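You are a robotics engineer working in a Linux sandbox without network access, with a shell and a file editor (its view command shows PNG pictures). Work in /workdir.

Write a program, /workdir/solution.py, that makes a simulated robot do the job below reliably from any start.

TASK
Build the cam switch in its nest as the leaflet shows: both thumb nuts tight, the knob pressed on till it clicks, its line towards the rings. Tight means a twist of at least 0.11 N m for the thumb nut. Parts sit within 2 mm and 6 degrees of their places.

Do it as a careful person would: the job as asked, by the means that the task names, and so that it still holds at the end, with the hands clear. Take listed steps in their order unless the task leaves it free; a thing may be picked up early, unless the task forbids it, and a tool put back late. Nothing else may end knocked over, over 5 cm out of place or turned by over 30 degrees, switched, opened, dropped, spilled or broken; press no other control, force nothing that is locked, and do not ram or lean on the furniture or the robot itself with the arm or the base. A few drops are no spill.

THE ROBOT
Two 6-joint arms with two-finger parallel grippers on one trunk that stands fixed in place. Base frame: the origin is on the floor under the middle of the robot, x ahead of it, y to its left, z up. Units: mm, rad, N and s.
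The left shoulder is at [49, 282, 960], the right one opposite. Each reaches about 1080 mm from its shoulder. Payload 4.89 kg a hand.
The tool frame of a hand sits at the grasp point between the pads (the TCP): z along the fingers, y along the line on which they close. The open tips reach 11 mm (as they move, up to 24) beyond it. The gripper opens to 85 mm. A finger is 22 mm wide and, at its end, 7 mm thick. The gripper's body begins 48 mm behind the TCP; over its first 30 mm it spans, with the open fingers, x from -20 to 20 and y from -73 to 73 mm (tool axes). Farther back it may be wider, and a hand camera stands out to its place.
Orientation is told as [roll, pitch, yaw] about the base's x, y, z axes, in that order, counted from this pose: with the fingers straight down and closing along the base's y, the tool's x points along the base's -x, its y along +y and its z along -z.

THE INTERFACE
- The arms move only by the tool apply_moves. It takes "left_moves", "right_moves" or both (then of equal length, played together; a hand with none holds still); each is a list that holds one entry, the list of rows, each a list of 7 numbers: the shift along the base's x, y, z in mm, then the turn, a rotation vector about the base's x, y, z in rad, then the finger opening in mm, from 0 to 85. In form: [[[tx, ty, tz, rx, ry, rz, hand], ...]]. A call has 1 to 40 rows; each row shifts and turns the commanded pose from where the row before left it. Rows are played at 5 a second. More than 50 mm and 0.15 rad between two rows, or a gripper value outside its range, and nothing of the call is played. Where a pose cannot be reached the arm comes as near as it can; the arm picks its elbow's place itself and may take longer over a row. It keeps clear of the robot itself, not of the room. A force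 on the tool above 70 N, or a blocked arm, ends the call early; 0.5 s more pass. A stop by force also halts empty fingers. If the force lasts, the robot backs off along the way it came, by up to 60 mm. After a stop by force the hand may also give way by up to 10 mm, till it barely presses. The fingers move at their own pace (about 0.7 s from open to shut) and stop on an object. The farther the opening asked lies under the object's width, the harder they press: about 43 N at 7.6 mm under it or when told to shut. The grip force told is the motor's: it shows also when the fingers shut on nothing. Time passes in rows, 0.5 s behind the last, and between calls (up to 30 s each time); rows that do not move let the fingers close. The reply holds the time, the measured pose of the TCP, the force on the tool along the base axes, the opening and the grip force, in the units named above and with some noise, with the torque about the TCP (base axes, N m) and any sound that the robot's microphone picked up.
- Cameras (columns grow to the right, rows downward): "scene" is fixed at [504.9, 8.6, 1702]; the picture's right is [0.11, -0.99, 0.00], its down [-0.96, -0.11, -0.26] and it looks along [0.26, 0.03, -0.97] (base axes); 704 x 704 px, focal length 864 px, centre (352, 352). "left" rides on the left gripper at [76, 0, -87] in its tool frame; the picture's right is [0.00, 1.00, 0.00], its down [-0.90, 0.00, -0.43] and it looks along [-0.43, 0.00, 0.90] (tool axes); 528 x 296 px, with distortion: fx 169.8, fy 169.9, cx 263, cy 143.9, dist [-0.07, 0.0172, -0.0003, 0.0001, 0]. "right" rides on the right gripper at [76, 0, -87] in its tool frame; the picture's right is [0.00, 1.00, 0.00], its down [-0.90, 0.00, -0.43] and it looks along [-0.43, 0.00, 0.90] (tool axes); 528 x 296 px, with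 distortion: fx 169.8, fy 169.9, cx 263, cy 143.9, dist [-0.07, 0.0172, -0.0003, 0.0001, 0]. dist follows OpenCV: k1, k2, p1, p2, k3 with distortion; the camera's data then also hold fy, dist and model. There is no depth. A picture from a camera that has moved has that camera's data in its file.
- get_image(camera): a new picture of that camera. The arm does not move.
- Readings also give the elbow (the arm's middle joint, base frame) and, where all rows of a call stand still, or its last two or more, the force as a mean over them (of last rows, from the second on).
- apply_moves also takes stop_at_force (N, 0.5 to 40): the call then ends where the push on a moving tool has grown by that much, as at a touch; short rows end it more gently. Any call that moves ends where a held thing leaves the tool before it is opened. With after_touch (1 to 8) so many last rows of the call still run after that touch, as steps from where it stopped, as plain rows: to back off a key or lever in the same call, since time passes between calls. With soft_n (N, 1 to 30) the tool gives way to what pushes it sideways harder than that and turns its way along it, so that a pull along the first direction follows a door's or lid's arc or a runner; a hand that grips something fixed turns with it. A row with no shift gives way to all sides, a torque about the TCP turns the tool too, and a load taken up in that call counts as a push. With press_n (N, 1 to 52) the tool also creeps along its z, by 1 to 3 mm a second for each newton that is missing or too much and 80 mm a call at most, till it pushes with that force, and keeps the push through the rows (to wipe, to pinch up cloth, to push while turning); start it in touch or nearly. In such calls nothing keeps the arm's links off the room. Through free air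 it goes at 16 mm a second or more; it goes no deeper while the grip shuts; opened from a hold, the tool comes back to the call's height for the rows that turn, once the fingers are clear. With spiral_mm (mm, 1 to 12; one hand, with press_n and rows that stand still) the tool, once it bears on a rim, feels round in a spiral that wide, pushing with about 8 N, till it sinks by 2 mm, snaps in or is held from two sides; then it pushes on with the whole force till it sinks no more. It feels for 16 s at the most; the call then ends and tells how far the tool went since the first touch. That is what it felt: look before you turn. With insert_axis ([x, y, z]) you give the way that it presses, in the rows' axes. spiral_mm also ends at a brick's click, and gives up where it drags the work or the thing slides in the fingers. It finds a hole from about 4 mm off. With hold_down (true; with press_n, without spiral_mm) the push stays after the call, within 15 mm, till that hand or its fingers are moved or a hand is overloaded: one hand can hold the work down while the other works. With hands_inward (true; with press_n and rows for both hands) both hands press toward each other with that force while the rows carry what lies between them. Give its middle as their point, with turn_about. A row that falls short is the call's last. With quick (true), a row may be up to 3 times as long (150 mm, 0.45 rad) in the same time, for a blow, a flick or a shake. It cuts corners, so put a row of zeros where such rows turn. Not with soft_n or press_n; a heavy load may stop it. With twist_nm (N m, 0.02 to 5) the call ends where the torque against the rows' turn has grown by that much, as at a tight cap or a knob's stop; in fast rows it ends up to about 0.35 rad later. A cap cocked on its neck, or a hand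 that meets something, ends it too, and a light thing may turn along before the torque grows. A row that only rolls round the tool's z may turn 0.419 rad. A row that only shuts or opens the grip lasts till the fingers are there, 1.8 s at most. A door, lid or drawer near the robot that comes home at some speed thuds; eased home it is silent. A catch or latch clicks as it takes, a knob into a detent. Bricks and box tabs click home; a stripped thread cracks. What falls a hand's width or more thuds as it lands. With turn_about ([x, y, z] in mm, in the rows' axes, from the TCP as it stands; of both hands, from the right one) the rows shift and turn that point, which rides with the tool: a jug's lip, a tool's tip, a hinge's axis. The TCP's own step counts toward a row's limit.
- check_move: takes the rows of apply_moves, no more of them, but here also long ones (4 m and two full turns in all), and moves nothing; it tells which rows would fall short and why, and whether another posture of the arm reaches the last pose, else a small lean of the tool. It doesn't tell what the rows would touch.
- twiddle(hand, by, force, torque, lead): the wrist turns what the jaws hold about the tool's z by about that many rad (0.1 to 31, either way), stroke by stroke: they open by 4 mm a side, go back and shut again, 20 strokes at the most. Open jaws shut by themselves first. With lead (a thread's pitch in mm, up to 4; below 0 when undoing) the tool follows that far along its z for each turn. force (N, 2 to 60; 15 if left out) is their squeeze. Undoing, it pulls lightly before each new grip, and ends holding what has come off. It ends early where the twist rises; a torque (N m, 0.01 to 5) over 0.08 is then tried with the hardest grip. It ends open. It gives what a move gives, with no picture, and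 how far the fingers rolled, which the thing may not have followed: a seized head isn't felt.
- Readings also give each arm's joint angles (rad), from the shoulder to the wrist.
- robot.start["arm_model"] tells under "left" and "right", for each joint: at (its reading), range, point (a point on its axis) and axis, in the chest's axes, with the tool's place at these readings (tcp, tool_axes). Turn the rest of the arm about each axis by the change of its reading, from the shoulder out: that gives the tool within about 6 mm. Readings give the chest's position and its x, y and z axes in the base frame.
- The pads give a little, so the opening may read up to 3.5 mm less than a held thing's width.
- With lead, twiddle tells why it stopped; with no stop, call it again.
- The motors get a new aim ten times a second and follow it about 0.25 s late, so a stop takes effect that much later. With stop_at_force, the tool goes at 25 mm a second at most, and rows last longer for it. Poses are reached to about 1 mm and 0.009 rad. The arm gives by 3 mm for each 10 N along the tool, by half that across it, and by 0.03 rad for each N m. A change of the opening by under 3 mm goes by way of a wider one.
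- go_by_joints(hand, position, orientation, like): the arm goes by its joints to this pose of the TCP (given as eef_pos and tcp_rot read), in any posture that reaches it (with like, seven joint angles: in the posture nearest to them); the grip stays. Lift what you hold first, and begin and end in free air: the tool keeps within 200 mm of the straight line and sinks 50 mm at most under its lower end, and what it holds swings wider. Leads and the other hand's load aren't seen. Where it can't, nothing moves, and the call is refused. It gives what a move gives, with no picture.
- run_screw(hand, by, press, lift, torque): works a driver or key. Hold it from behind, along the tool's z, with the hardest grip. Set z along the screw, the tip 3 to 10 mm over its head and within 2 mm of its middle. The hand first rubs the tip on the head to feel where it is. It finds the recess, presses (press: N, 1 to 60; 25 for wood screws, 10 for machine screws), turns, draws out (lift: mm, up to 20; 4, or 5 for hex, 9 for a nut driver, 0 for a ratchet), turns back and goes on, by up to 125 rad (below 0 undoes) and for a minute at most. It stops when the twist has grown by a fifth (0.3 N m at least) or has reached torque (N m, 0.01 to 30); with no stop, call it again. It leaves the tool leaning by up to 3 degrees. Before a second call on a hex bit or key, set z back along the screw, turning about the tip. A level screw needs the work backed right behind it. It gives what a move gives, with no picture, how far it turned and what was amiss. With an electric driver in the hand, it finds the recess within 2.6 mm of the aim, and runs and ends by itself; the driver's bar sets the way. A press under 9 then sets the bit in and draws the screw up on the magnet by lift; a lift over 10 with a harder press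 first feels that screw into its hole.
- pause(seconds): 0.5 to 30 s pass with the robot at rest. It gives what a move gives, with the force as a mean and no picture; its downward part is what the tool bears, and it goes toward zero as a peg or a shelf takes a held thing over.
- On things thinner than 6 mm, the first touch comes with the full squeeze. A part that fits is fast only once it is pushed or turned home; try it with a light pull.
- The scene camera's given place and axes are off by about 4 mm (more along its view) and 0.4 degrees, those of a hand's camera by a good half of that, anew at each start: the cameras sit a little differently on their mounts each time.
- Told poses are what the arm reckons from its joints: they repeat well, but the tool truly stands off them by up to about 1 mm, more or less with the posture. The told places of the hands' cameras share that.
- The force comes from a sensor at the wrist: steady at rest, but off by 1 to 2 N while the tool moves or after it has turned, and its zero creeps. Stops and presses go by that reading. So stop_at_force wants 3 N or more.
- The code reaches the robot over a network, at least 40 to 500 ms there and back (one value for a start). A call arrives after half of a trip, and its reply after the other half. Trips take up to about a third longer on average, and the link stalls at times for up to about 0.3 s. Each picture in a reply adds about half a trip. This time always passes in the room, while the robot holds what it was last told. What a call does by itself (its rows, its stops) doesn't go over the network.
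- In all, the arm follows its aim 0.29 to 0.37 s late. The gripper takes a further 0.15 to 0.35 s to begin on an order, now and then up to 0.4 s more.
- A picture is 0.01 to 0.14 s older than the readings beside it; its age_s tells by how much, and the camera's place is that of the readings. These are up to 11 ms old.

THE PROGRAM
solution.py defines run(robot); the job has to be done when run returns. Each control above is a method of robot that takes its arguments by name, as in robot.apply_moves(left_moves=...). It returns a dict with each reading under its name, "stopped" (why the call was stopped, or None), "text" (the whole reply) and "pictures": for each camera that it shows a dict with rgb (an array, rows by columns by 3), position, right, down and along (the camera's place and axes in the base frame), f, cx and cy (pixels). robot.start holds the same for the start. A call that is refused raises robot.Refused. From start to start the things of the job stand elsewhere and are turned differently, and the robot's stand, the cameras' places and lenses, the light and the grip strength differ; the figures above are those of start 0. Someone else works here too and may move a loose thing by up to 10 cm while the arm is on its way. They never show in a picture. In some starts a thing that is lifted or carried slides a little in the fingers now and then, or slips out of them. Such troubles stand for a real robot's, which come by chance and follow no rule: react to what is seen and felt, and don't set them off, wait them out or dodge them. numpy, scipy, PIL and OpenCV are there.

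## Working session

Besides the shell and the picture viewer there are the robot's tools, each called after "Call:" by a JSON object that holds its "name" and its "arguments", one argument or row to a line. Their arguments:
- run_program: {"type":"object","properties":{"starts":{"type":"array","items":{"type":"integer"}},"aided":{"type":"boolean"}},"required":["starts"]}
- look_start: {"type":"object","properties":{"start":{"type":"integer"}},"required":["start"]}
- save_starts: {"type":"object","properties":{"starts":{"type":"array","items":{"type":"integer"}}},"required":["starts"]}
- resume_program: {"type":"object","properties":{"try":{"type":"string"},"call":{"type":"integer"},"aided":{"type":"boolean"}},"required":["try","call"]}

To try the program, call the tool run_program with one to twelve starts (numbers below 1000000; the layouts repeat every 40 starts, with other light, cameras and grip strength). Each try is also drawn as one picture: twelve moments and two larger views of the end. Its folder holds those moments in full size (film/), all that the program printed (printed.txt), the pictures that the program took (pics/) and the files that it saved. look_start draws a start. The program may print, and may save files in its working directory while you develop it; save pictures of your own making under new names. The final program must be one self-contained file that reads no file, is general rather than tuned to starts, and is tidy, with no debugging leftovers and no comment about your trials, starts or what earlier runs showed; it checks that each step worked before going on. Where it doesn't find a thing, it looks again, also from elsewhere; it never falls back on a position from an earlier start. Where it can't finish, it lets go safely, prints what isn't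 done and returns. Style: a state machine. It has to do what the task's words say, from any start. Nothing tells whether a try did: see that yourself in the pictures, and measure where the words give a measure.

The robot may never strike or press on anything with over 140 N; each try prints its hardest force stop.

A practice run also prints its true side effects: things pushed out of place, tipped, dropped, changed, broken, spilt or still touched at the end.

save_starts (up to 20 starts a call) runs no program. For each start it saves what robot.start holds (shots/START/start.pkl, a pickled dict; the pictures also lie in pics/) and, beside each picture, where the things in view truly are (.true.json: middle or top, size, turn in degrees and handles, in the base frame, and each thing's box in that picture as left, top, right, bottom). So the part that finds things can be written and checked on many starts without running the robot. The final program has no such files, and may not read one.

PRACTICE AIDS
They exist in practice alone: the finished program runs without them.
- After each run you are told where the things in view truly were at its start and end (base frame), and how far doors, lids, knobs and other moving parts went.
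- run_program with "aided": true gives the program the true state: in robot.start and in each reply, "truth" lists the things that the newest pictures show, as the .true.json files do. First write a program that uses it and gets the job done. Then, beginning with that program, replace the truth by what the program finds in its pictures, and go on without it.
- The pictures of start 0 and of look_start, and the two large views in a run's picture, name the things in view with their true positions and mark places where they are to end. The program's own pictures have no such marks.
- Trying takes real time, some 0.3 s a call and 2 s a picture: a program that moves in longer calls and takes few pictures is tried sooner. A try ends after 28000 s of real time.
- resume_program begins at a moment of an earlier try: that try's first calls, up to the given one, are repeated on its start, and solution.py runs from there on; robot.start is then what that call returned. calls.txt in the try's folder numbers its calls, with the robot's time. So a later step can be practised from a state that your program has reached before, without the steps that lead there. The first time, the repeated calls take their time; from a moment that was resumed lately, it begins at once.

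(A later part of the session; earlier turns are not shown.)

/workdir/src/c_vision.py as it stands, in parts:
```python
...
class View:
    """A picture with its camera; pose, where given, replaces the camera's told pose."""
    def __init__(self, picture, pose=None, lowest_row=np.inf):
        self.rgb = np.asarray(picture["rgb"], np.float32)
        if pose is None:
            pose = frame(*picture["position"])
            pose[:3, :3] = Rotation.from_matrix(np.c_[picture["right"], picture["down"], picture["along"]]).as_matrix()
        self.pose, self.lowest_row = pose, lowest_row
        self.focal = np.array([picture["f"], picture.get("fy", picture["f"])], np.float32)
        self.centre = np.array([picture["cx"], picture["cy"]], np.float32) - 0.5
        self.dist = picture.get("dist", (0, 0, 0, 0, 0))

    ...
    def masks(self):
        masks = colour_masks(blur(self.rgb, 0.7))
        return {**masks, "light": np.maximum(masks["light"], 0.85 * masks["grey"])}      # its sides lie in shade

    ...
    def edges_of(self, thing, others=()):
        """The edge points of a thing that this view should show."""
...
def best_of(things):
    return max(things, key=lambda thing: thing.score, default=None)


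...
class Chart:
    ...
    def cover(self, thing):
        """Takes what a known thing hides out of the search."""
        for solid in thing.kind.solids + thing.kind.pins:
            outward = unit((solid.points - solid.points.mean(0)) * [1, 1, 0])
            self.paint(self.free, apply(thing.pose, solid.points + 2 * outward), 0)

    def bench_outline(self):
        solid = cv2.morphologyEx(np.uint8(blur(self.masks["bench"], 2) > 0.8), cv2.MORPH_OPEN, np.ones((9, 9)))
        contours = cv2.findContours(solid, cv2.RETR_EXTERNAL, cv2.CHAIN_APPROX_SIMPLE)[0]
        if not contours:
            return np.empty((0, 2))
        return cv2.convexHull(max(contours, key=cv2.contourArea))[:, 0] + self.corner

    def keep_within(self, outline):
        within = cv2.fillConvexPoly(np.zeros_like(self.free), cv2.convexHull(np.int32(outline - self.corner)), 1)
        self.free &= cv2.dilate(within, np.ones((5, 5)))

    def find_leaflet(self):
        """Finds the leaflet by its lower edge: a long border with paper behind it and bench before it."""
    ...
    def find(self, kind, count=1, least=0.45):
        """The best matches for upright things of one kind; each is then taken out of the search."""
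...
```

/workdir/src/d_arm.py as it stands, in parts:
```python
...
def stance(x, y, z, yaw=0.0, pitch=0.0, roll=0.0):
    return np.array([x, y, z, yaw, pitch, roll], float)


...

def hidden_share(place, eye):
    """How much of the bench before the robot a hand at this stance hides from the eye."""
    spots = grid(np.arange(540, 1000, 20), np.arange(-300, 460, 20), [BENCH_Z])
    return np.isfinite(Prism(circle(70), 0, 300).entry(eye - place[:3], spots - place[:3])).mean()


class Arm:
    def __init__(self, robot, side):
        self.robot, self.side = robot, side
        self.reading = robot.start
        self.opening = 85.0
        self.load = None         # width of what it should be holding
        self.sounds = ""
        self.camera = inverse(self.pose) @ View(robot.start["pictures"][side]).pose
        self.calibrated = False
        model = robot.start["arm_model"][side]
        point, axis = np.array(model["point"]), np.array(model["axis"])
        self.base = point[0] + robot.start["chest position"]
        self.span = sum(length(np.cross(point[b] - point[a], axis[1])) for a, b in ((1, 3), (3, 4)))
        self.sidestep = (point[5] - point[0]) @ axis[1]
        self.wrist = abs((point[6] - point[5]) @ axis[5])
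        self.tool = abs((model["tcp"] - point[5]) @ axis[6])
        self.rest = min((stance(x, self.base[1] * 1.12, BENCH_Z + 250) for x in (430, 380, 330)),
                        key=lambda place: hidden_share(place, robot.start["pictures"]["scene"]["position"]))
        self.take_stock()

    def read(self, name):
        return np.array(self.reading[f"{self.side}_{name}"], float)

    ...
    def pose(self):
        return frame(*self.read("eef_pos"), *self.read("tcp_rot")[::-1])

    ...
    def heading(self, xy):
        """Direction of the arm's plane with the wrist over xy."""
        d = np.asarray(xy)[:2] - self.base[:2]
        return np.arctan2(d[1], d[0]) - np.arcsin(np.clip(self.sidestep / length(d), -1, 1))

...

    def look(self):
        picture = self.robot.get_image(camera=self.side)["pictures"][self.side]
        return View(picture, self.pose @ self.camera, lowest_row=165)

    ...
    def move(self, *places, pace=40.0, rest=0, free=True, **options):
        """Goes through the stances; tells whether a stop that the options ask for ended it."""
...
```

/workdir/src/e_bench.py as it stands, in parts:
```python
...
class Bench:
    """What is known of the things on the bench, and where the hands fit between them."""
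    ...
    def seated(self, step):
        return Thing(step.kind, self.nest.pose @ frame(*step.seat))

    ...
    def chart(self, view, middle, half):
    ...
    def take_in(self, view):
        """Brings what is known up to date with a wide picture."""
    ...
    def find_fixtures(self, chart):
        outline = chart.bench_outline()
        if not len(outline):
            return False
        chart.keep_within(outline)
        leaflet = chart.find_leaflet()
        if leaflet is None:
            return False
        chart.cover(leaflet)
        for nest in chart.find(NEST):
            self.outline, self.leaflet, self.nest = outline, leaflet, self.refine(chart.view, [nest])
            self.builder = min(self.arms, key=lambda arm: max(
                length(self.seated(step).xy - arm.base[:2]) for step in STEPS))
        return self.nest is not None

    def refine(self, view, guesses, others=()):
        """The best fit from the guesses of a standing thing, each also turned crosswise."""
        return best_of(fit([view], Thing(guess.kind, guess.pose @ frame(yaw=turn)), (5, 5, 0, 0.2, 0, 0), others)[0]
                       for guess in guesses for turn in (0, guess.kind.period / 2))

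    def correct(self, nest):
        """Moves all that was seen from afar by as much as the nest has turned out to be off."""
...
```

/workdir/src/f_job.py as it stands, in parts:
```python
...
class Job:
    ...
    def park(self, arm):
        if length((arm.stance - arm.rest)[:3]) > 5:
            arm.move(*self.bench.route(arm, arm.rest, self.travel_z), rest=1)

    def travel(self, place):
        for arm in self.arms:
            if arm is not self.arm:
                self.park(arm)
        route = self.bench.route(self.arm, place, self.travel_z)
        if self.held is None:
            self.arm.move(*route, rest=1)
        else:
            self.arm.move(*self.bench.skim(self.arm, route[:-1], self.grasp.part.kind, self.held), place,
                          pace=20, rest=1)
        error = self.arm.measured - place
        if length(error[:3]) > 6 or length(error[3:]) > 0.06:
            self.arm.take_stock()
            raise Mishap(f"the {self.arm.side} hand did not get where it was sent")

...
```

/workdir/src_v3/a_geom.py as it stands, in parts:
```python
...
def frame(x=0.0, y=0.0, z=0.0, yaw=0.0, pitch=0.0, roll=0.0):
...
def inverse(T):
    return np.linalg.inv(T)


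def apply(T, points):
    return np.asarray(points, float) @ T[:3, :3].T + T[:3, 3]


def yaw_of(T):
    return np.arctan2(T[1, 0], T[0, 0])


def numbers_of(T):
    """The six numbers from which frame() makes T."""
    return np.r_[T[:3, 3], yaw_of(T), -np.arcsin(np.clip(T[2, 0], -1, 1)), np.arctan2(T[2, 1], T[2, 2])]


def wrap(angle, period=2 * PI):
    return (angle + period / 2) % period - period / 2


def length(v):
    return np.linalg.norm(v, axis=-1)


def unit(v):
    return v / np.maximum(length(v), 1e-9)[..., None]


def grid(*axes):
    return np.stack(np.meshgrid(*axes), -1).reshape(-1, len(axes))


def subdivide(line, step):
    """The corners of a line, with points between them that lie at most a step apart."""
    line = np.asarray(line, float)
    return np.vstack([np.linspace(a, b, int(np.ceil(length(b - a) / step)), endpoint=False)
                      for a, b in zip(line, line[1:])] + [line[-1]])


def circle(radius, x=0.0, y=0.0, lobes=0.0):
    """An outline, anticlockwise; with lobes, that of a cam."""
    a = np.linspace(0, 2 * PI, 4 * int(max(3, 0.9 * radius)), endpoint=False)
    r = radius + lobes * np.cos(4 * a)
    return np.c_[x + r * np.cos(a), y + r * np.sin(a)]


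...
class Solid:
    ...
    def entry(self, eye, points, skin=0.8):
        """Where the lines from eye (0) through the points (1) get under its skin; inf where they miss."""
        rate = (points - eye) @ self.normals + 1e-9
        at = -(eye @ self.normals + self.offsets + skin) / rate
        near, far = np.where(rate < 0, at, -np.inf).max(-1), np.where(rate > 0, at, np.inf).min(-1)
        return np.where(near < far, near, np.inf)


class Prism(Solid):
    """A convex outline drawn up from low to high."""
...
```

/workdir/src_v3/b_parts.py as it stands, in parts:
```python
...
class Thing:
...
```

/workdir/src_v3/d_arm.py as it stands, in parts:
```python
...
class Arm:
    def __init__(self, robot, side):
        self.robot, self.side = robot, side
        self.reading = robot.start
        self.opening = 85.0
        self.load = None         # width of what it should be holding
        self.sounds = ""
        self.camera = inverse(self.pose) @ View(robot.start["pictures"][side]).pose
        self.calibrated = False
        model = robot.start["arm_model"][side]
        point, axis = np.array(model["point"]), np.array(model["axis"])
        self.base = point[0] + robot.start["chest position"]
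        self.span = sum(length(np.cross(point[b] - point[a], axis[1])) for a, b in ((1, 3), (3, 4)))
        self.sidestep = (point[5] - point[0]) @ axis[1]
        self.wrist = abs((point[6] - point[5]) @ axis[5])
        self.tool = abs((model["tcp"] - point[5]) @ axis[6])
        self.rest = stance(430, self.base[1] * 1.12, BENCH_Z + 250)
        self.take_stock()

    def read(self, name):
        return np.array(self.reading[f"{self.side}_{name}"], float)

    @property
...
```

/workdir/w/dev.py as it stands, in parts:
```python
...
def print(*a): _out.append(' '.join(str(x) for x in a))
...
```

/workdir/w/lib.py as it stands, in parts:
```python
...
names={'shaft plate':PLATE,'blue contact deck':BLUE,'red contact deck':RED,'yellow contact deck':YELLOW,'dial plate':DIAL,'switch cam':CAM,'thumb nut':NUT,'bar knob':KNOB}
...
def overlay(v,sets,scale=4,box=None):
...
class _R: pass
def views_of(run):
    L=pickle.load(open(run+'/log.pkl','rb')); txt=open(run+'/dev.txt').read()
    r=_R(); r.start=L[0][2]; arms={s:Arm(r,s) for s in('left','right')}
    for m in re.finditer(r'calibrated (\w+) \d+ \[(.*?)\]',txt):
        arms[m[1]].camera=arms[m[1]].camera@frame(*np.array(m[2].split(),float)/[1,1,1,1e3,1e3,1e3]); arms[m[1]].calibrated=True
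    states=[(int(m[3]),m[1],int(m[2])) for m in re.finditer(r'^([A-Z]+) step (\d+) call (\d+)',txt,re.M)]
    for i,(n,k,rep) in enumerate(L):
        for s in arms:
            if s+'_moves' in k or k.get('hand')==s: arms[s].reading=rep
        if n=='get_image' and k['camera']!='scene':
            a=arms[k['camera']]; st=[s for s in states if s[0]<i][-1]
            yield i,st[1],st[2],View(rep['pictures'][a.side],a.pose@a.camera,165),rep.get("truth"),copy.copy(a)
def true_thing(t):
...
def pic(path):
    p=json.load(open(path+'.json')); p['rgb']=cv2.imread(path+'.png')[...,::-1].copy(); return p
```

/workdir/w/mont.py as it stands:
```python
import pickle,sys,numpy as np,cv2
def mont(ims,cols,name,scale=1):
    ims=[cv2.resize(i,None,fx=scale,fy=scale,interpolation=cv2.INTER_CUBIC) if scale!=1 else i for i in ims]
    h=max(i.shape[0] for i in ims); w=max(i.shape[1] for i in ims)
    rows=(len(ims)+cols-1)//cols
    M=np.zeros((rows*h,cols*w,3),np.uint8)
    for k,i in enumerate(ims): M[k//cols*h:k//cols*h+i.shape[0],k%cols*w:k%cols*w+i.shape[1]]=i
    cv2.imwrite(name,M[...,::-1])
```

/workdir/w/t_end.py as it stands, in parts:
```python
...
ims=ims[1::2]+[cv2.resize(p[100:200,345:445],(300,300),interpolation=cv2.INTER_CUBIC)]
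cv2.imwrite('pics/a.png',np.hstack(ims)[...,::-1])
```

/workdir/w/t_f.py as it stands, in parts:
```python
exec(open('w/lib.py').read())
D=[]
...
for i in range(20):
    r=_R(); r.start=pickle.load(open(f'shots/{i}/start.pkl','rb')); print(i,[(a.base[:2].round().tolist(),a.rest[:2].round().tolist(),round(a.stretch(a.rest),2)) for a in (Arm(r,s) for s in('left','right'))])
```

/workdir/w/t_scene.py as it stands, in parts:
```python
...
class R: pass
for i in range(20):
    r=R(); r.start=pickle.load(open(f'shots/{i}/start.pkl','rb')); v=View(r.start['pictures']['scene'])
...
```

Call:
{"name": "save_starts", "arguments": {
  "starts": [20,21,22,23,24,25,26,27,28,29,30,31,63,103,143,183,223,69,109]
}}

```text
shots/20: start.pkl, pics/000_scene.true.json, pics/000_right.true.json, pics/000_left.true.json
shots/21: start.pkl, pics/000_scene.true.json, pics/000_right.true.json, pics/000_left.true.json
shots/22: start.pkl, pics/000_scene.true.json, pics/000_right.true.json, pics/000_left.true.json
shots/23: start.pkl, pics/000_scene.true.json, pics/000_right.true.json, pics/000_left.true.json
shots/24: start.pkl, pics/000_scene.true.json, pics/000_right.true.json, pics/000_left.true.json
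shots/25: start.pkl, pics/000_scene.true.json, pics/000_right.true.json, pics/000_left.true.json
shots/26: start.pkl, pics/000_scene.true.json, pics/000_right.true.json, pics/000_left.true.json
shots/27: start.pkl, pics/000_scene.true.json, pics/000_right.true.json, pics/000_left.true.json
shots/28: start.pkl, pics/000_scene.true.json, pics/000_right.true.json, pics/000_left.true.json
shots/29: start.pkl, pics/000_scene.true.json, pics/000_right.true.json, pics/000_left.true.json
shots/30: start.pkl, pics/000_scene.true.json, pics/000_right.true.json, pics/000_left.true.json
shots/31: start.pkl, pics/000_scene.true.json, pics/000_right.true.json, pics/000_left.true.json
shots/63: start.pkl, pics/000_scene.true.json, pics/000_right.true.json, pics/000_left.true.json
shots/103: start.pkl, pics/000_scene.true.json, pics/000_right.true.json, pics/000_left.true.json
shots/143: start.pkl, pics/000_scene.true.json, pics/000_right.true.json, pics/000_left.true.json
shots/183: start.pkl, pics/000_scene.true.json, pics/000_right.true.json, pics/000_left.true.json
shots/223: start.pkl, pics/000_scene.true.json, pics/000_right.true.json, pics/000_left.true.json
shots/69: start.pkl, pics/000_scene.true.json, pics/000_right.true.json, pics/000_left.true.json
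shots/109: start.pkl, pics/000_scene.true.json, pics/000_right.true.json, pics/000_left.true.json
```

```bash
cd /workdir; cat > w/t_23.py <<'E'
exec(open('w/lib.py').read())
for i in range(32):
    r=_R(); r.start=pickle.load(open(f'shots/{i}/start.pkl','rb')); A=[Arm(r,s) for s in('left','right')]
    h=[[round(float(hidden_share(stance(x,a.rest[1],980),r.start['pictures']['scene']['position'])),3) for x in (430,380,330)] for a in A]
    if np.any(h): print(i,h,[a.rest[0] for a in A])
r=_R(); r.start=pickle.load(open('shots/23/start.pkl','rb'))
b=Bench([Arm(r,s) for s in('left','right')]); b.take_in(View(pic('runs/020_start23/pics/004_scene')))
b.correct(Thing(NEST,frame(815,90,730,PI/2))); b.loose=[p for p in b.loose if p.kind is KNOB]; b.built=[b.seated(s) for s in STEPS[:8]]
for f in sorted(glob.glob('runs/020_start23/pics/*t.png')):
    n=int(f.split('/')[-1][:3])
    if 472<n:
        v=View(pic(f[:-4]),lowest_row=165); spot=v.eye[:2]+40*unit(v.pose[:2,2])
        ch=b.chart(v,spot,150)
        for p in b.loose: ch.cover(p)
        print(n,spot.round(),[(t.xy.round().tolist(),round(t.score,2)) for t in ch.find(NUT,2,.4)],end='; ')
E
python3 w/t_23.py
```

```text
23 [[0.0, 0.0, 0.0], [0.338, 0.151, 0.021]] [np.float64(430.0), np.float64(330.0)]
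473 [754.  30.] []; 475 [873.  30.] []; 477 [753. 150.] []; 479 [874. 150.] []; 481 [753. 269.] []; 483 [873. 269.] []; 485 [753. -90.] []; 488 [875. -91.] []; 491 [633.  30.] [([644.0, 130.0], 0.95), ([627.0, 183.0], 0.49)]; 493 [925.  49.] []; 496 [924. 161.] []; 498 [923. 271.] []; 500 [633. -89.] []; 503 [ 926. -105.] []; 505 [ 754. -211.] []; 507 [ 875. -211.] []; 510 [753. 390.] []; 512 [873. 389.] []; 514 [ 634. -209.] []; 517 [ 964. -214.] []; 521 [962. 387.] []; 523 [753. 510.] []; 525 [872. 510.] []; 527 [963. 503.] []; 
```

```bash
cd /workdir; sed -i 's/for i in range(20):/for i in map(int,sys.argv[1:]):/' w/t_scene.py; export OMP_NUM_THREADS=1 OPENBLAS_NUM_THREADS=1; (python3 w/t_scene.py $(seq 0 17) > /tmp/a.txt & python3 w/t_scene.py $(seq 18 31) 63 103 143 183 223 > /tmp/b.txt; wait); cat /tmp/a.txt /tmp/b.txt | tr -d "',"| paste - - | sed 's/  */ /g' | cut -c1-220
```

```text
0 nest [814.83 44.25] 90 1.00 leaf 1.81 2.0s [0.88 0.86 0.87 0.82 0.9 0.91 0.92 0.92]	 left [5 3 3 3 15r 3 15r 14l 3 17r 3] 1.4s stretch 0.944
1 nest [766. -11.47] 90 1.00 leaf 1.92 2.2s [0.79 0.84 0.86 0.75 0.85 0.9 0.9 0.86]	 right [16l 3 3 2 3 14l 3 3 3 3 3] 0.4s stretch 0.888
2 nest [824.46 -61.05] 90 1.00 leaf 1.79 1.9s [0.86 0.82 0.85 0.8 0.9 0.9 0.89 0.81]	 right [4 14r 3 3 3 15l 17r 3 3 3 3] 0.8s stretch 0.925
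3 nest [775.88 98.75] 90 1.00 leaf 1.80 1.9s YAW cam 10 [0.88 0.8 0.84 0.82 0.88 0.88 0.92 0.92]	 left [4 3 3 3 3 3 14l 3 3 3 3] 1.1s stretch 0.873
4 nest [722.56 98.24] 90 1.00 leaf 1.77 2.0s [0.91 0.78 0.87 0.71 0.84 0.93 0.63 0.91]	 left [4 2 3 3 3 3 3 3 3 3 3] 0.3s stretch 0.815
5 nest [869.07 89.77] 90 1.00 leaf 1.86 1.9s [0.83 0.86 0.87 0.83 0.84 0.91 0.92 0.83]	 left [16r 18l 3 3 3 2 17r 3 3 17r 3] 1.5s stretch 0.98
6 nest [818.07 -11.42] 90 1.00 leaf 1.82 1.9s [0.84 0.77 0.85 0.81 0.81 0.92 0.63 0.8]	 right [17l 3 3 14l 15r 2 19l 3 3 3 3] 1.3s stretch 0.943
7 nest [771.01 44.05] 90 1.00 leaf 1.77 2.0s YAW cam -36 [0.85 0.87 0.51 0.79 0.9 0.9 0.93 0.95]	 left [4 2 3 3 3 3 14l 3 3 14l 15r] 0.7s stretch 0.897
8 nest [871.56 45.4 ] 90 0.99 leaf 1.76 1.8s [0.85 0.86 0.8 0.81 0.91 0.89 0.93 0.96]	 left [4 2 3 3 3 3 15l 15r 3 3 3] 0.5s stretch 1.005
9 nest [774.39 -52.32] 90 1.00 leaf 1.78 1.9s YAW yellow deck -87 [0.85 0.84 0.88 0.69 0.87 0.9 0.9 0.78]	 right [15r 15l 3 2 3 3 3 3 3 3 3] 0.4s stretch 0.874
10 nest [813.83 -7.04] 90 1.00 leaf 1.74 1.9s YAW cam 11 [0.86 0.76 0.85 0.85 0.84 0.89 0.9 0.78]	 right [16l 15l 3 14l 3 3 16r 3 3 15r 3] 1.1s stretch 0.941
11 nest [866.08 88.63] 90 1.00 leaf 1.75 1.6s [0.84 0.74 0.87 0.84 0.85 0.91 0.91 0.93]	 left [5 3 3 3 15r 3 18r 3 3 16r 3] 1.4s stretch 0.977
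12 nest [817.47 -8.6 ] 90 0.99 leaf 1.85 2.0s YAW cam -19 [0.82 0.85 0.83 0.78 0.89 0.89 0.92 0.73]	 right [16l 15l 3 3 3 14r 3 3 3 3 3] 0.4s stretch 0.944
13 nest [869.07 97.58] 90 1.00 leaf 1.81 2.0s [0.86 0.83 0.83 0.83 0.8 0.88 0.92 0.85]	 left [21l 3 15r 2 15r 3 18l 3 3 3 3] 1.4s stretch 0.977
14 nest [708.56 93.86] 90 0.98 leaf 1.78 1.8s [0.83 0.77 0.82 0.79 0.86 0.84 0.92 0.88]	 left [4 2 3 3 3 3 3 3 3 3 3] 0.3s stretch 0.802
15 nest [807.36 135.33] 90 1.00 leaf 1.77 1.5s [0.88 0.86 0.85 0.86 0.88 0.89 0.91 0.88]	 left [5 3 3 2 3 2 3 3 3 3 3] 0.3s stretch 0.89
16 nest [768.12 -10.14] 90 1.00 leaf 1.76 1.9s MISS shaft plate MISS red deck [0.84 0.87 0.75 0.89 0.92 0.88]	 right [16l 3 3 3 3 3 3 3 3 3] 0.6s stretch 0.891
17 nest [759.98 83.8 ] 90 1.00 leaf 1.83 1.8s [0.81 0.8 0.86 0.56 0.83 0.87 0.89 0.8]	 left [4 3 3 3 3 3 15r 3 3 3 3] 0.4s stretch 0.863
18 nest [765.87 38.25] 90 1.00 leaf 1.76 2.1s [0.86 0.85 0.88 0.79 0.86 0.91 0.9 0.86]	 left [4 3 3 2 3 3 15r 3 3 14l 4] 1.8s stretch 0.895
19 nest [874.16 -7.78] 90 0.78 leaf 1.71 1.6s [0.87 0.8 0.81 0.7 0.87 0.89 0.9 0.85]	 right [4 2 15l 15l 16r 16l 20r/6 3 3 3 3] 1.8s stretch 1.007
20 nest [862.86 50.14] 90 0.99 leaf 1.77 1.8s [0.87 0.79 0.85 0.78 0.88 0.92 0.69 0.82]	 left [4 3 3 3 14l 2 15r 3 3 18l 3] 1.7s stretch 0.993
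21 nest [871.17 93.6 ] 90 0.92 leaf 1.80 1.6s [0.87 0.77 0.87 0.84 0.86 0.92 0.91 0.87]	 left [4 3 3 3 3 3 15l 3 3 17l 17l] 1.5s stretch 0.981
22 nest [765.32 -68.67] 90 1.00 leaf 1.70 2.0s [0.88 0.83 0.84 0.85 0.86 0.9 0.9 0.87]	 right [4 3 3 14l 3 3 3 3 3 3 4] 0.5s stretch 0.856
23 nest [824.41 106.08] 90 0.96 leaf 1.84 1.9s MISS cam MISS yellow deck YAW cam 30 MISS red deck YAW cam 33 MISS thumb nut [0.74 0.79 0.67 0.8 0.75 0.75]	 left [5 3 3 2 3 3 3 3 3 3 3] 0.3s stretch 0.922
24 nest [858.73 83.85] 90 1.00 leaf 1.83 1.9s [0.82 0.77 0.84 0.83 0.81 0.92 0.56 0.87]	 left [21l 3 3 15l 3 2 16r 16r 3 3 3] 0.8s stretch 0.971
25 nest [773.96 37.05] 90 1.00 leaf 1.71 1.9s [0.77 0.82 0.86 0.76 0.85 0.92 0.85 0.86]	 left [4 3 3 3 3 2 14l 3 3 15r 3] 0.7s stretch 0.904
26 nest [864.82 93.03] 90 1.00 leaf 1.81 1.7s [0.86 0.83 0.83 0.76 0.85 0.9 0.91 0.93]	 left [4 2 14l 3 18l 3 19l 3 13l 15r 3] 2.1s stretch 0.974
27 nest [760.11 36.55] 90 1.00 leaf 1.77 1.8s [0.9 0.83 0.86 0.9 0.85 0.92 0.91 0.86]	 left [4 2 3 3 3 2 15r 3 3 3 3] 0.5s stretch 0.89
28 nest [766.08 39.41] 90 1.00 leaf 1.81 1.9s [0.8 0.72 0.86 0.78 0.84 0.89 0.91 0.83]	 left [4 3 3 2 3 3 15r 3 3 3 4] 0.5s stretch 0.894
29 nest [824.54 38.95] 90 0.77 leaf 1.85 1.9s [0.85 0.77 0.87 0.8 0.82 0.86 0.91 0.89]	 left [4 15r 3 3 3 2 15r 3 3 15l 3] 1.8s stretch 0.957
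30 nest [807.3 146.58] 90 1.00 leaf 1.86 1.9s YAW shaft plate 74 [0.6 0.83 0.87 0.74 0.77 0.89 0.91 0.79]	 left [5 3 3 13l 3 2 3 3 3 3 3] 0.6s stretch 0.885
31 nest [757.48 -11.96] 89 1.00 leaf 1.82 2.0s [0.89 0.79 0.88 0.73 0.89 0.91 0.91 0.88]	 right [4 3 3 3 3 15l 3 3 3 3 3] 0.3s stretch 0.878
63 nest [806.01 83.16] 90 1.00 leaf 1.77 1.9s [0.86 0.88 0.86 0.85 0.87 0.87 0.92 0.87]	 left [5 3 3 2 3 3 3 3 3 3 3] 0.3s stretch 0.913
103 nest [821.17 89.08] 90 1.00 leaf 1.72 1.8s [0.86 0.8 0.86 0.88 0.88 0.89 0.55 0.81]	 left [5 3 3 2 3 3 3 3 3 3 3] 0.3s stretch 0.927
143 nest [823.17 81.89] 90 1.00 leaf 1.75 1.8s [0.84 0.81 0.88 0.87 0.85 0.9 0.91 0.73]	 left [5 3 3 2 3 3 3 14l 3 3 3] 0.3s stretch 0.933
183 nest [819.95 84.07] 90 1.00 leaf 1.86 1.8s [0.85 0.85 0.84 0.76 0.89 0.87 0.93 0.92]	 left [5 3 3 2 3 3 3 3 3 3 3] 0.3s stretch 0.928
223 nest [819.29 95.96] 90 1.00 leaf 1.78 1.8s [0.88 0.78 0.88 0.83 0.86 0.89 0.86 0.84]	 left [5 3 3 2 3 3 3 3 3 3 3] 0.3s stretch 0.921
```

Call:
{"name": "save_starts", "arguments": {
  "starts": [200,201,202,203,204,205,206,207,208,209,210,211,212,213,214,215,216,217,218,219]
}}

```text
shots/200: start.pkl, pics/000_scene.true.json, pics/000_right.true.json, pics/000_left.true.json
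shots/201: start.pkl, pics/000_scene.true.json, pics/000_right.true.json, pics/000_left.true.json
shots/202: start.pkl, pics/000_scene.true.json, pics/000_right.true.json, pics/000_left.true.json
shots/203: start.pkl, pics/000_scene.true.json, pics/000_right.true.json, pics/000_left.true.json
shots/204: start.pkl, pics/000_scene.true.json, pics/000_right.true.json, pics/000_left.true.json
shots/205: start.pkl, pics/000_scene.true.json, pics/000_right.true.json, pics/000_left.true.json
shots/206: start.pkl, pics/000_scene.true.json, pics/000_right.true.json, pics/000_left.true.json
shots/207: start.pkl, pics/000_scene.true.json, pics/000_right.true.json, pics/000_left.true.json
shots/208: start.pkl, pics/000_scene.true.json, pics/000_right.true.json, pics/000_left.true.json
shots/209: start.pkl, pics/000_scene.true.json, pics/000_right.true.json, pics/000_left.true.json
shots/210: start.pkl, pics/000_scene.true.json, pics/000_right.true.json, pics/000_left.true.json
shots/211: start.pkl, pics/000_scene.true.json, pics/000_right.true.json, pics/000_left.true.json
shots/212: start.pkl, pics/000_scene.true.json, pics/000_right.true.json, pics/000_left.true.json
shots/213: start.pkl, pics/000_scene.true.json, pics/000_right.true.json, pics/000_left.true.json
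shots/214: start.pkl, pics/000_scene.true.json, pics/000_right.true.json, pics/000_left.true.json
shots/215: start.pkl, pics/000_scene.true.json, pics/000_right.true.json, pics/000_left.true.json
shots/216: start.pkl, pics/000_scene.true.json, pics/000_right.true.json, pics/000_left.true.json
shots/217: start.pkl, pics/000_scene.true.json, pics/000_right.true.json, pics/000_left.true.json
shots/218: start.pkl, pics/000_scene.true.json, pics/000_right.true.json, pics/000_left.true.json
shots/219: start.pkl, pics/000_scene.true.json, pics/000_right.true.json, pics/000_left.true.json
```

Call:
{"name": "save_starts", "arguments": {
  "starts": [220,221,222,224,225,226,227,228,229,230,231,260,261,262,263,264,265,266,267,268]
}}

```text
shots/220: start.pkl, pics/000_scene.true.json, pics/000_right.true.json, pics/000_left.true.json
shots/221: start.pkl, pics/000_scene.true.json, pics/000_right.true.json, pics/000_left.true.json
shots/222: start.pkl, pics/000_scene.true.json, pics/000_right.true.json, pics/000_left.true.json
shots/224: start.pkl, pics/000_scene.true.json, pics/000_right.true.json, pics/000_left.true.json
shots/225: start.pkl, pics/000_scene.true.json, pics/000_right.true.json, pics/000_left.true.json
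shots/226: start.pkl, pics/000_scene.true.json, pics/000_right.true.json, pics/000_left.true.json
shots/227: start.pkl, pics/000_scene.true.json, pics/000_right.true.json, pics/000_left.true.json
shots/228: start.pkl, pics/000_scene.true.json, pics/000_right.true.json, pics/000_left.true.json
shots/229: start.pkl, pics/000_scene.true.json, pics/000_right.true.json, pics/000_left.true.json
shots/230: start.pkl, pics/000_scene.true.json, pics/000_right.true.json, pics/000_left.true.json
shots/231: start.pkl, pics/000_scene.true.json, pics/000_right.true.json, pics/000_left.true.json
shots/260: start.pkl, pics/000_scene.true.json, pics/000_right.true.json, pics/000_left.true.json
shots/261: start.pkl, pics/000_scene.true.json, pics/000_right.true.json, pics/000_left.true.json
shots/262: start.pkl, pics/000_scene.true.json, pics/000_right.true.json, pics/000_left.true.json
shots/263: start.pkl, pics/000_scene.true.json, pics/000_right.true.json, pics/000_left.true.json
shots/264: start.pkl, pics/000_scene.true.json, pics/000_right.true.json, pics/000_left.true.json
shots/265: start.pkl, pics/000_scene.true.json, pics/000_right.true.json, pics/000_left.true.json
shots/266: start.pkl, pics/000_scene.true.json, pics/000_right.true.json, pics/000_left.true.json
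shots/267: start.pkl, pics/000_scene.true.json, pics/000_right.true.json, pics/000_left.true.json
shots/268: start.pkl, pics/000_scene.true.json, pics/000_right.true.json, pics/000_left.true.json
```

Call:
{"name": "save_starts", "arguments": {
  "starts": [240,241,242,243,244,245,246,247,248,249,250,251,252,253,254,255,256,257,258,259]
}}

```text
shots/240: start.pkl, pics/000_scene.true.json, pics/000_right.true.json, pics/000_left.true.json
shots/241: start.pkl, pics/000_scene.true.json, pics/000_right.true.json, pics/000_left.true.json
shots/242: start.pkl, pics/000_scene.true.json, pics/000_right.true.json, pics/000_left.true.json
shots/243: start.pkl, pics/000_scene.true.json, pics/000_right.true.json, pics/000_left.true.json
shots/244: start.pkl, pics/000_scene.true.json, pics/000_right.true.json, pics/000_left.true.json
shots/245: start.pkl, pics/000_scene.true.json, pics/000_right.true.json, pics/000_left.true.json
shots/246: start.pkl, pics/000_scene.true.json, pics/000_right.true.json, pics/000_left.true.json
shots/247: start.pkl, pics/000_scene.true.json, pics/000_right.true.json, pics/000_left.true.json
shots/248: start.pkl, pics/000_scene.true.json, pics/000_right.true.json, pics/000_left.true.json
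shots/249: start.pkl, pics/000_scene.true.json, pics/000_right.true.json, pics/000_left.true.json
shots/250: start.pkl, pics/000_scene.true.json, pics/000_right.true.json, pics/000_left.true.json
shots/251: start.pkl, pics/000_scene.true.json, pics/000_right.true.json, pics/000_left.true.json
shots/252: start.pkl, pics/000_scene.true.json, pics/000_right.true.json, pics/000_left.true.json
shots/253: start.pkl, pics/000_scene.true.json, pics/000_right.true.json, pics/000_left.true.json
shots/254: start.pkl, pics/000_scene.true.json, pics/000_right.true.json, pics/000_left.true.json
shots/255: start.pkl, pics/000_scene.true.json, pics/000_right.true.json, pics/000_left.true.json
shots/256: start.pkl, pics/000_scene.true.json, pics/000_right.true.json, pics/000_left.true.json
shots/257: start.pkl, pics/000_scene.true.json, pics/000_right.true.json, pics/000_left.true.json
shots/258: start.pkl, pics/000_scene.true.json, pics/000_right.true.json, pics/000_left.true.json
shots/259: start.pkl, pics/000_scene.true.json, pics/000_right.true.json, pics/000_left.true.json
```

```bash
cd /workdir; cat > w/t_cam.py <<'E'
import os,json,numpy as np
R=[]
for i in sorted(int(d) for d in os.listdir('shots')):
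    c=json.load(open(f'shots/{i}/pics/000_scene.json')); R.append((round(np.degrees(np.arccos(-c['along'][2]))),i,i%40,np.round(c['position']).astype(int).tolist(),round(c['f'])))
R.sort(reverse=True); print(len(R)); print(*R[:34],sep='\n')
E
python3 w/t_cam.py
```

```text
159
(73, 123, 3, [152, 807, 1104], 967)
(63, 136, 16, [315, 728, 1223], 780)
(60, 23, 23, [256, -1201, 1659], 967)
(57, 244, 4, [584, 1166, 1492], 924)
(55, 201, 1, [398, 620, 1350], 722)
(52, 163, 3, [672, -545, 1391], 967)
(51, 50, 10, [709, 706, 1362], 692)
(49, 250, 10, [487, 608, 1417], 800)
(46, 225, 25, [408, 646, 1490], 827)
(45, 212, 12, [570, -848, 1730], 967)
(43, 164, 4, [211, -314, 1511], 697)
(28, 218, 18, [322, -312, 1994], 967)
(25, 227, 27, [484, -217, 1680], 874)
(25, 178, 18, [481, -183, 1707], 758)
(25, 53, 13, [550, 272, 1697], 669)
(24, 134, 14, [276, 99, 1668], 800)
(24, 10, 10, [432, -132, 1692], 711)
(23, 257, 17, [190, -7, 2022], 967)
(23, 224, 24, [565, -182, 1676], 817)
(23, 221, 21, [453, 75, 1668], 967)
(23, 175, 15, [499, -73, 1704], 748)
(23, 135, 15, [462, 1, 1734], 800)
(23, 8, 8, [447, -103, 1691], 850)
(23, 7, 7, [424, -110, 1726], 871)
(23, 1, 1, [257, -111, 1972], 967)
(22, 252, 12, [459, 155, 1674], 774)
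(22, 247, 7, [373, 1, 1721], 757)
(22, 243, 3, [420, -42, 1690], 768)
(22, 211, 11, [503, 51, 1678], 707)
(22, 210, 10, [459, 113, 1672], 740)
(22, 170, 10, [448, -66, 1707], 891)
(22, 17, 17, [330, -97, 1736], 696)
(22, 3, 3, [264, -6, 2014], 967)
(21, 261, 21, [485, 56, 1689], 967)
```

```bash
cd /workdir; cat > w/t_m.py <<'E'
exec(open('w/lib.py').read())
ims=[]
for i in map(int,sys.argv[1:]):
    im=np.uint8(pickle.load(open(f'shots/{i}/start.pkl','rb'))['pictures']['scene']['rgb'])
    im=cv2.resize(im,(400,400),interpolation=cv2.INTER_AREA); cv2.putText(im,str(i),(5,20),0,.6,(255,0,255),2); ims.append(im)
cv2.imwrite('pics/a.png',np.vstack([np.hstack(ims[:3]),np.hstack(ims[3:])])[...,::-1])
E
python3 w/t_m.py 123 136 244 201 163 225; python3 - <<'E'
exec(open('w/lib.py').read())
for i in (123,136,23,244,201,163,50,250,225,212,164):
    r=_R(); r.start=pickle.load(open(f'shots/{i}/start.pkl','rb')); A=[Arm(r,s) for s in('left','right')]
    h=[[round(float(hidden_share(stance(x,a.rest[1],980),r.start['pictures']['scene']['position'])),2) for x in (430,380,330,280)] for a in A]
    b=Bench(A); b.take_in(View(r.start['pictures']['scene']))
    print(i,h,b.nest and (b.nest.xy,round(b.nest.score,2),b.leaflet.xy,round(b.leaflet.score,2)),len(b.loose))
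E
```

```text
123 [[0.15, 0.28, 0.32, 0.19], [0.0, 0.0, 0.0, 0.0]] (array([782.23,  76.  ]), np.float64(0.57), array([923.5,  27.5]), 1.7) 11
136 [[0.61, 0.34, 0.08, 0.0], [0.0, 0.0, 0.0, 0.0]] (array([772.43,  -6.  ]), np.float64(0.55), array([895.5,  23.5]), 1.92) 11
23 [[0.0, 0.0, 0.0, 0.0], [0.34, 0.15, 0.02, 0.0]] (array([824.41, 106.08]), np.float64(0.96), array([975.5,  95.5]), 1.84) 11
244 [[0.0, 0.0, 0.0, 0.0], [0.0, 0.0, 0.0, 0.0]] (array([711.8 ,  95.32]), np.float64(0.99), array([891.5, 159.5]), 1.86) 11
201 [[0.64, 0.18, 0.0, 0.0], [0.0, 0.0, 0.0, 0.0]] (array([770.78, -12.58]), np.float64(1.0), array([943.5,  47.5]), 1.9) 11
163 [[0.0, 0.0, 0.0, 0.0], [0.0, 0.0, 0.0, 0.0]] (array([764.02,  89.03]), np.float64(0.96), array([927.5,  27.5]), 1.69) 11
50 [[0.0, 0.0, 0.0, 0.0], [0.0, 0.0, 0.0, 0.0]] (array([813.32,  -8.81]), np.float64(0.98), array([983.5, 115.5]), 1.68) 11
250 [[0.01, 0.0, 0.0, 0.0], [0.0, 0.0, 0.0, 0.0]] (array([816.  , -21.15]), np.float64(0.65), array([979.5, 107.5]), 1.88) 11
225 [[0.26, 0.01, 0.0, 0.0], [0.0, 0.0, 0.0, 0.0]] (array([763. ,  29.9]), np.float64(0.96), array([943.5,  99.5]), 1.81) 11
212 [[0.0, 0.0, 0.0, 0.0], [0.0, 0.0, 0.0, 0.0]] (array([822.4 ,  -0.65]), np.float64(0.98), array([995.5,  -8.5]), 1.78) 11
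164 [[0.0, 0.0, 0.0, 0.0], [0.0, 0.0, 0.0, 0.0]] (array([717.82, 104.52]), np.float64(0.79), array([903.5, 187.5]), 1.73) 11
```

View /workdir/pics/a.png

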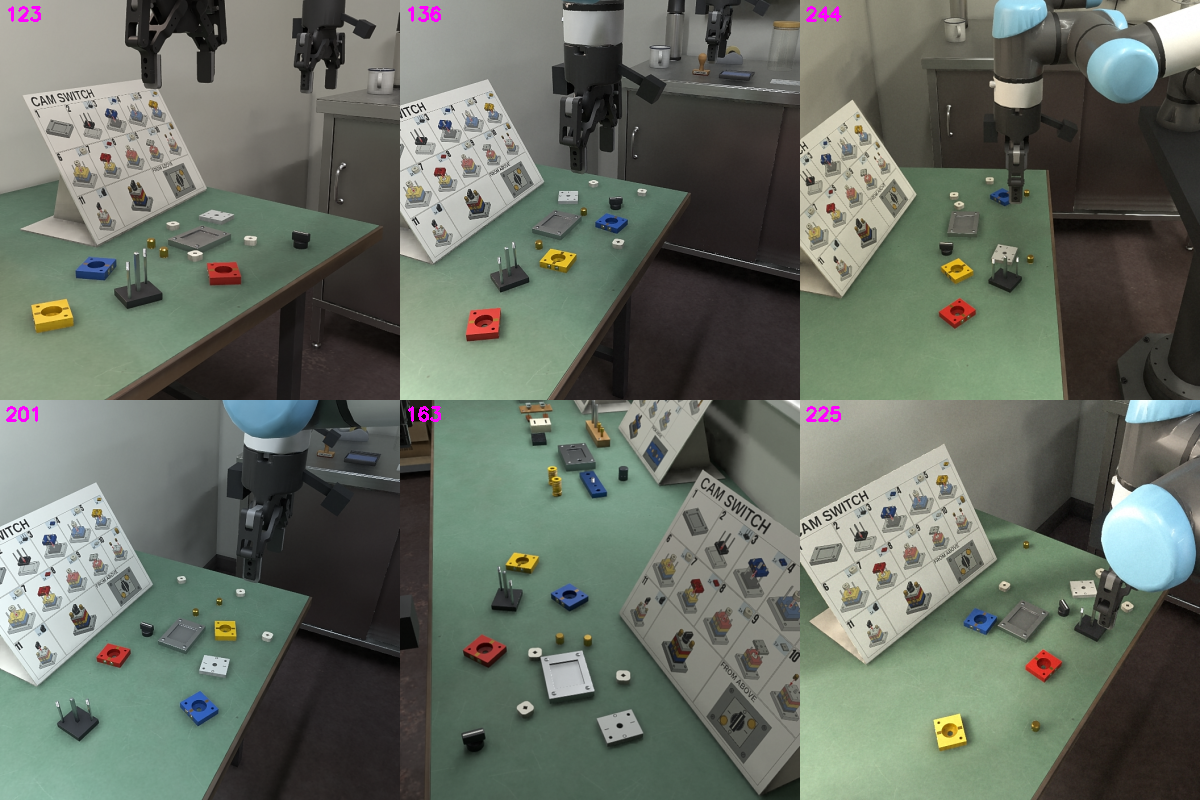

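```bash
cd /workdir; python3 - <<'E'
import sys; sys.path.insert(0,'w'); from ed import sub
sub('d_arm.py','''        self.rest = min((stance(x, self.base[1] * 1.12, BENCH_Z + 250) for x in (430, 380, 330)),
                        key=lambda place: hidden_share(place, robot.start["pictures"]["scene"]["position"]))
''','''        self.rest = stance(430, self.base[1] * 1.12, BENCH_Z + 250)
        eye = robot.start["pictures"]["scene"]["position"]
        places = grid((430, 380, 330), self.base[1] * np.array([1.12, 0.85, 0.6]), BENCH_Z + np.array([250, 350]))
        self.aside = min((stance(*place) for place in places),           # where it waits for a scene picture
                         key=lambda place: self.hides(place, eye) + 1e-4 * length(place - self.rest))
''',
'''def hidden_share(place, eye):
    """How much of the bench before the robot a hand at this stance hides from the eye."""
    spots = grid(np.arange(540, 1000, 20), np.arange(-300, 460, 20), [BENCH_Z])
    return np.isfinite(Prism(circle(70), 0, 300).entry(eye - place[:3], spots - place[:3])).mean()


''','',
'''    def look(self):
''','''    def hides(self, place, eye):
        """The share of the bench before the robot that the arm, its hand upright at a stance, hides from the eye."""
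        plane = frame(*self.base, self.heading(place))
        hand, side = apply(inverse(plane), place[:3]), (0, self.sidestep, 0)
        wrist = hand + (-self.wrist, -self.sidestep, self.tool)
        elbow = (wrist + np.cross(unit(wrist), (0, 1, 0)) * np.sqrt(self.span ** 2 - wrist @ wrist)) / 2
        links = apply(plane, subdivide((hand, hand + self.tool * UP, wrist + side, wrist, elbow, elbow + side), 40))
        rays = unit(grid(np.arange(540, 1000, 20), np.arange(-300, 460, 20), [BENCH_Z]) - eye)[:, None]
        return np.any(length(np.cross(rays, links - eye)) < 75, 1).mean()

    def look(self):
''')
sub('f_job.py','''            self.park(arm)
        view = View(''','''            self.park(arm)
        for arm in self.arms:
            if np.any(arm.aside != arm.rest):
                arm.move(arm.aside, rest=1)
        view = View(''')
E
cat > w/t_obl.py <<'E'
import os; os.environ['OMP_NUM_THREADS']=os.environ['OPENBLAS_NUM_THREADS']='1'
exec(open('w/lib.py').read())
def est(i):
    r=_R(); r.start=pickle.load(open(f'shots/{i}/start.pkl','rb')); A=[Arm(r,s) for s in('left','right')]
    b=Bench(A); b.take_in(View(r.start['pictures']['scene'])); return b,r
NN={3:(765,90),16:(765,-10),23:(815,90),4:(715,90),1:(765,-10),10:(815,-10),25:(765,40),12:(815,-10),18:(765,40)}
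for i in sorted(int(d) for d in os.listdir('shots')):
    r=_R(); r.start=pickle.load(open(f'shots/{i}/start.pkl','rb')); eye=r.start['pictures']['scene']['position']
    for a in [Arm(r,s) for s in('left','right')]:
        if np.any(a.aside!=a.rest): print(i,a.side,a.aside[:3].round(),round(a.hides(a.rest,eye),2),round(a.hides(a.aside,eye),2),end='; ')
print()
for i in (123,136,23,244,201,163,50,250,225,212,164,218):
    b,r=est(i); b0,_=est(i%40 if i%40 not in(23,4) else i%40+40)
    for x in (b,b0): x.correct(Thing(NEST,frame(*NN[i%40],730,PI/2)))
    T=[t for t in json.load(open(f'shots/{i}/pics/000_scene.true.json'))['things'] if t['name'] in names]
    E=[min([999]+[round(length(f.xy-t['centre'][:2])) for f in b.loose if f.kind is names[t['name']]]) for t in T]
    d=numbers_of(inverse(b0.leaflet.pose)@b.leaflet.pose)
    print(i,'err',b.scene_error[:2].round(),'parts',E,'leaflet',d[:2].round(),np.degrees(d[3]).round())
E
python3 w/t_obl.py
```

```text
23 right [ 330. -357.  980.] 0.36 0.0; 123 left [ 430.  470. 1080.] 0.43 0.0; 136 left [ 330.  357. 1080.] 0.64 0.0; 201 left [330. 470. 980.] 0.67 0.0; 225 left [330. 470. 980.] 0.2 0.0; 250 left [380. 470. 980.] 0.01 0.0; 
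123 err [-17.  14.] parts [19, 12, 12, 18, 12, 11, 14, 11, 17, 17, 14] leaflet [-19.  19.] -0.0
136 err [-7. -4.] parts [10, 12, 16, 11, 11, 10, 13, 14, 13, 12, 22] leaflet [-20.   4.] 0.0
23 err [ -9. -16.] parts [3, 3, 5, 15, 2, 7, 3, 3, 6, 5, 6] leaflet [2. 5.] 0.0
244 err [ 3. -5.] parts [3, 1, 1, 3, 0, 4, 2, 4, 2, 3, 1] leaflet [-2. -5.] 0.0
201 err [-6.  3.] parts [2, 1, 3, 6, 2, 1, 4, 0, 2, 5, 1] leaflet [-1.  1.] 0.0
163 err [1. 1.] parts [1, 2, 5, 4, 4, 2, 6, 2, 4, 3, 1] leaflet [0. 2.] -0.0
50 err [ 2. -1.] parts [0, 0, 3, 1, 2, 0, 2, 4, 4, 1, 77] leaflet [ 1. -2.] -0.0
250 err [-1. 11.] parts [9, 9, 126, 9, 7, 8, 9, 6, 8, 9, 7] leaflet [-6.  1.] -0.0
225 err [ 2. 10.] parts [3, 1, 3, 2, 3, 0, 29, 3, 3, 2, 1] leaflet [-2.  7.] 0.0
212 err [-7. -9.] parts [2, 2, 4, 3, 6, 1, 3, 4, 2, 1, 1] leaflet [-1.  0.] 0.0
164 err [ -3. -15.] parts [5, 2, 3, 5, 2, 8, 2, 5, 3, 2, 2] leaflet [-0. 15.] 0.0
218 err [-5. -1.] parts [2, 1, 2, 3, 1, 2, 1, 1, 1, 1, 1] leaflet [0. 1.] -0.0
```

```bash
cd /workdir; cat > w/t_obl2.py <<'E'
import os; os.environ['OMP_NUM_THREADS']=os.environ['OPENBLAS_NUM_THREADS']='1'
exec(open('w/lib.py').read())
ims=[]
for i in (123,136,250,164,19,29):
    r=_R(); r.start=pickle.load(open(f'shots/{i}/start.pkl','rb')); b=Bench([Arm(r,s) for s in('left','right')]); v=View(r.start['pictures']['scene'])
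    ch=b.chart(v,(750,50),520); ch.keep_within(ch.bench_outline()); ch.cover(ch.find_leaflet()); g=ch.find(NEST)[0]
    t0=time.time(); a=b.refine(v,[g]); t1=time.time()
    c=b.refine(v,[Thing(NEST,frame(*s)@g.pose) for s in grid((-6,0,6),(-6,0,6))]); t2=time.time()
    d=b.refine(v,[b.refine(v,[c])])
    print(i,*[(t.xy.round(1).tolist(),round(np.degrees(yaw_of(t.pose))),round(float(t.score),2)) for t in (g,a,c,d)],round(t2-t1,1))
    x,y=(g.xy-ch.corner).astype(int)
    if len(ims)<3: ims.append(np.vstack([cv2.resize(overlay(v,[apply(t.pose,v.edges_of(t)[::2,0]) for t in (a,d)]),(300,300))[60:240],cv2.resize(np.uint8(255*ch.masks['grey'][y-75:y+75,x-75:x+75]),(300,300))[...,None].repeat(3,2)]))
cv2.imwrite('pics/a.png',np.hstack(ims)[...,::-1])
E
python3 w/t_obl2.py
```

```text
123 ([785.0, 68.0], 90, 0.69) ([782.2, 76.0], -180, 0.57) ([770.3, 64.2], 90, 0.65) ([770.3, 64.2], 90, 0.65) 0.5
136 ([767.0, -14.0], 90, 0.75) ([772.4, -6.0], 180, 0.55) ([760.3, -1.1], 90, 0.97) ([760.3, -1.1], 90, 0.97) 0.4
250 ([816.0, -17.0], 90, 0.62) ([816.0, -21.1], 90, 0.65) ([815.9, -11.2], 90, 0.9) ([815.9, -11.2], 90, 0.91) 0.4
164 ([720.0, 107.0], 90, 0.94) ([717.8, 104.5], 89, 0.79) ([717.8, 103.4], 89, 0.85) ([717.8, 104.6], 89, 0.8) 0.4
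19 ([874.0, -8.0], 90, 0.94) ([874.2, -7.8], 90, 0.78) ([862.1, -19.9], 180, 0.87) ([862.1, -19.9], 180, 0.87) 0.4
29 ([826.0, 39.0], 90, 0.87) ([824.5, 38.9], 90, 0.77) ([824.5, 39.5], 90, 0.83) ([824.5, 38.9], 90, 0.76) 0.4
```

View /workdir/pics/a.png

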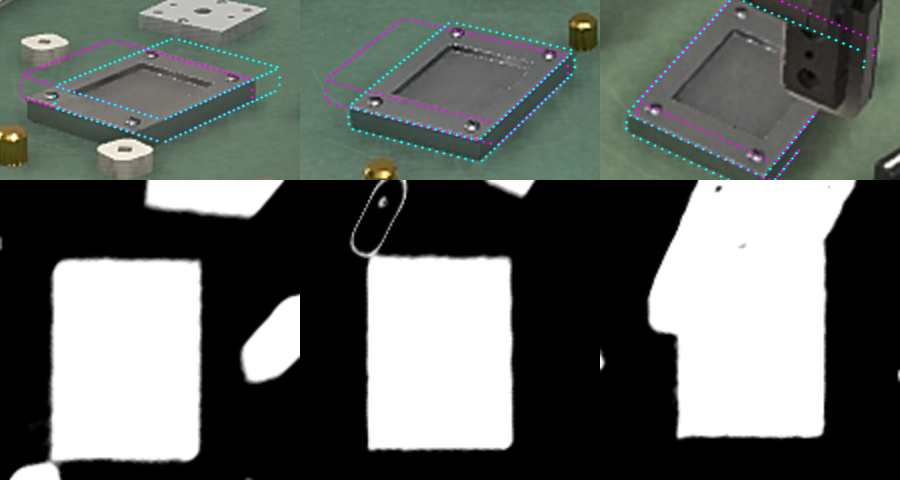

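```bash
cd /workdir; python3 - <<'E'
import sys; sys.path.insert(0,'w'); from ed import sub
sub('e_bench.py','''        for nest in chart.find(NEST):
            self.outline, self.leaflet, self.nest = outline, leaflet, self.refine(chart.view, [nest])
''','''        for guess in chart.find(NEST):
            ray = guess.middle - chart.view.eye      # its sides mirror the bench, so the guess is loose along the ray
            poses = [frame(*ray[:2] * z / ray[2]) @ guess.pose for z in np.linspace(-NEST_TOP, NEST_TOP, 9)]
            self.nest = best_of(fit([chart.view], Thing(NEST, pose), (5, 5, 0, 0.2, 0, 0))[0] for pose in poses)
            self.outline, self.leaflet = outline, leaflet
''')
E
python3 w/t_obl.py | tail -12
cat > w/t_nest.py <<'E'
import os; os.environ['OMP_NUM_THREADS']=os.environ['OPENBLAS_NUM_THREADS']='1'
exec(open('w/lib.py').read()); cv2.setNumThreads(1)
for i in sorted(int(d) for d in os.listdir('shots'))[int(sys.argv[1])::2]:
    r=_R(); r.start=pickle.load(open(f'shots/{i}/start.pkl','rb')); b=Bench([Arm(r,s) for s in('left','right')]); b.take_in(View(r.start['pictures']['scene']))
    if b.nest is None: print(i,'none'); continue
    s=b.nest.score; yaw=np.degrees(yaw_of(b.nest.pose)); xy=np.round((b.nest.xy-(15,40))/50)*50+(15,40); b.correct(Thing(NEST,frame(*xy,730,PI/2)))
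    T=[t for t in json.load(open(f'shots/{i}/pics/000_scene.true.json'))['things'] if t['name'] in names]
    E=[min([999]+[round(length(f.xy-t['centre'][:2])) for f in b.loose if f.kind is names[t['name']]]) for t in T]
    if s<.8 or np.median(E)>4 or abs(wrap(yaw-90,180))>3: print(i,round(s,2),round(yaw),b.scene_error[:2].round(),E)
E
python3 w/t_nest.py 0 & python3 w/t_nest.py 1; wait
```

```text
123 err [-5.  5.] parts [3, 4, 3, 3, 3, 5, 2, 5, 1, 1, 2] leaflet [-9.  7.] -0.0
136 err [ 5. -9.] parts [4, 2, 3, 2, 2, 4, 2, 1, 0, 1, 11] leaflet [-8. -1.] 0.0
23 err [ -9. -16.] parts [3, 3, 5, 15, 2, 7, 3, 3, 6, 5, 6] leaflet [2. 5.] 0.0
244 err [ 3. -5.] parts [3, 1, 1, 3, 0, 4, 2, 4, 2, 3, 1] leaflet [-2. -5.] 0.0
201 err [-6.  3.] parts [2, 1, 3, 6, 2, 1, 4, 0, 2, 5, 1] leaflet [-1.  1.] 0.0
163 err [1. 1.] parts [1, 2, 5, 4, 4, 2, 6, 2, 4, 3, 1] leaflet [0. 2.] -0.0
50 err [ 2. -1.] parts [0, 0, 3, 1, 2, 0, 2, 4, 4, 1, 77] leaflet [ 1. -2.] -0.0
250 err [-1.  1.] parts [1, 2, 124, 1, 3, 2, 2, 4, 2, 1, 3] leaflet [-5. -9.] -0.0
225 err [ 2. 10.] parts [3, 1, 3, 2, 3, 0, 29, 3, 3, 2, 1] leaflet [-2.  7.] 0.0
212 err [-7. -9.] parts [2, 2, 4, 3, 6, 1, 3, 4, 2, 1, 1] leaflet [-1.  0.] 0.0
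164 err [ -3. -13.] parts [6, 2, 2, 6, 1, 9, 3, 6, 5, 2, 3] leaflet [-0. 16.] 0.0
218 err [-5. -1.] parts [2, 1, 2, 3, 1, 2, 1, 1, 1, 1, 1] leaflet [0. 1.] -0.0
19 0.79 90 [-9. -2.] [2, 1, 1, 2, 1, 1, 1, 1, 1, 1, 1]
23 0.97 90 [ -9. -16.] [3, 3, 5, 15, 2, 7, 3, 3, 6, 5, 6]
29 0.77 90 [-10.   1.] [3, 2, 1, 4, 2, 1, 3, 3, 1, 1, 2]
```

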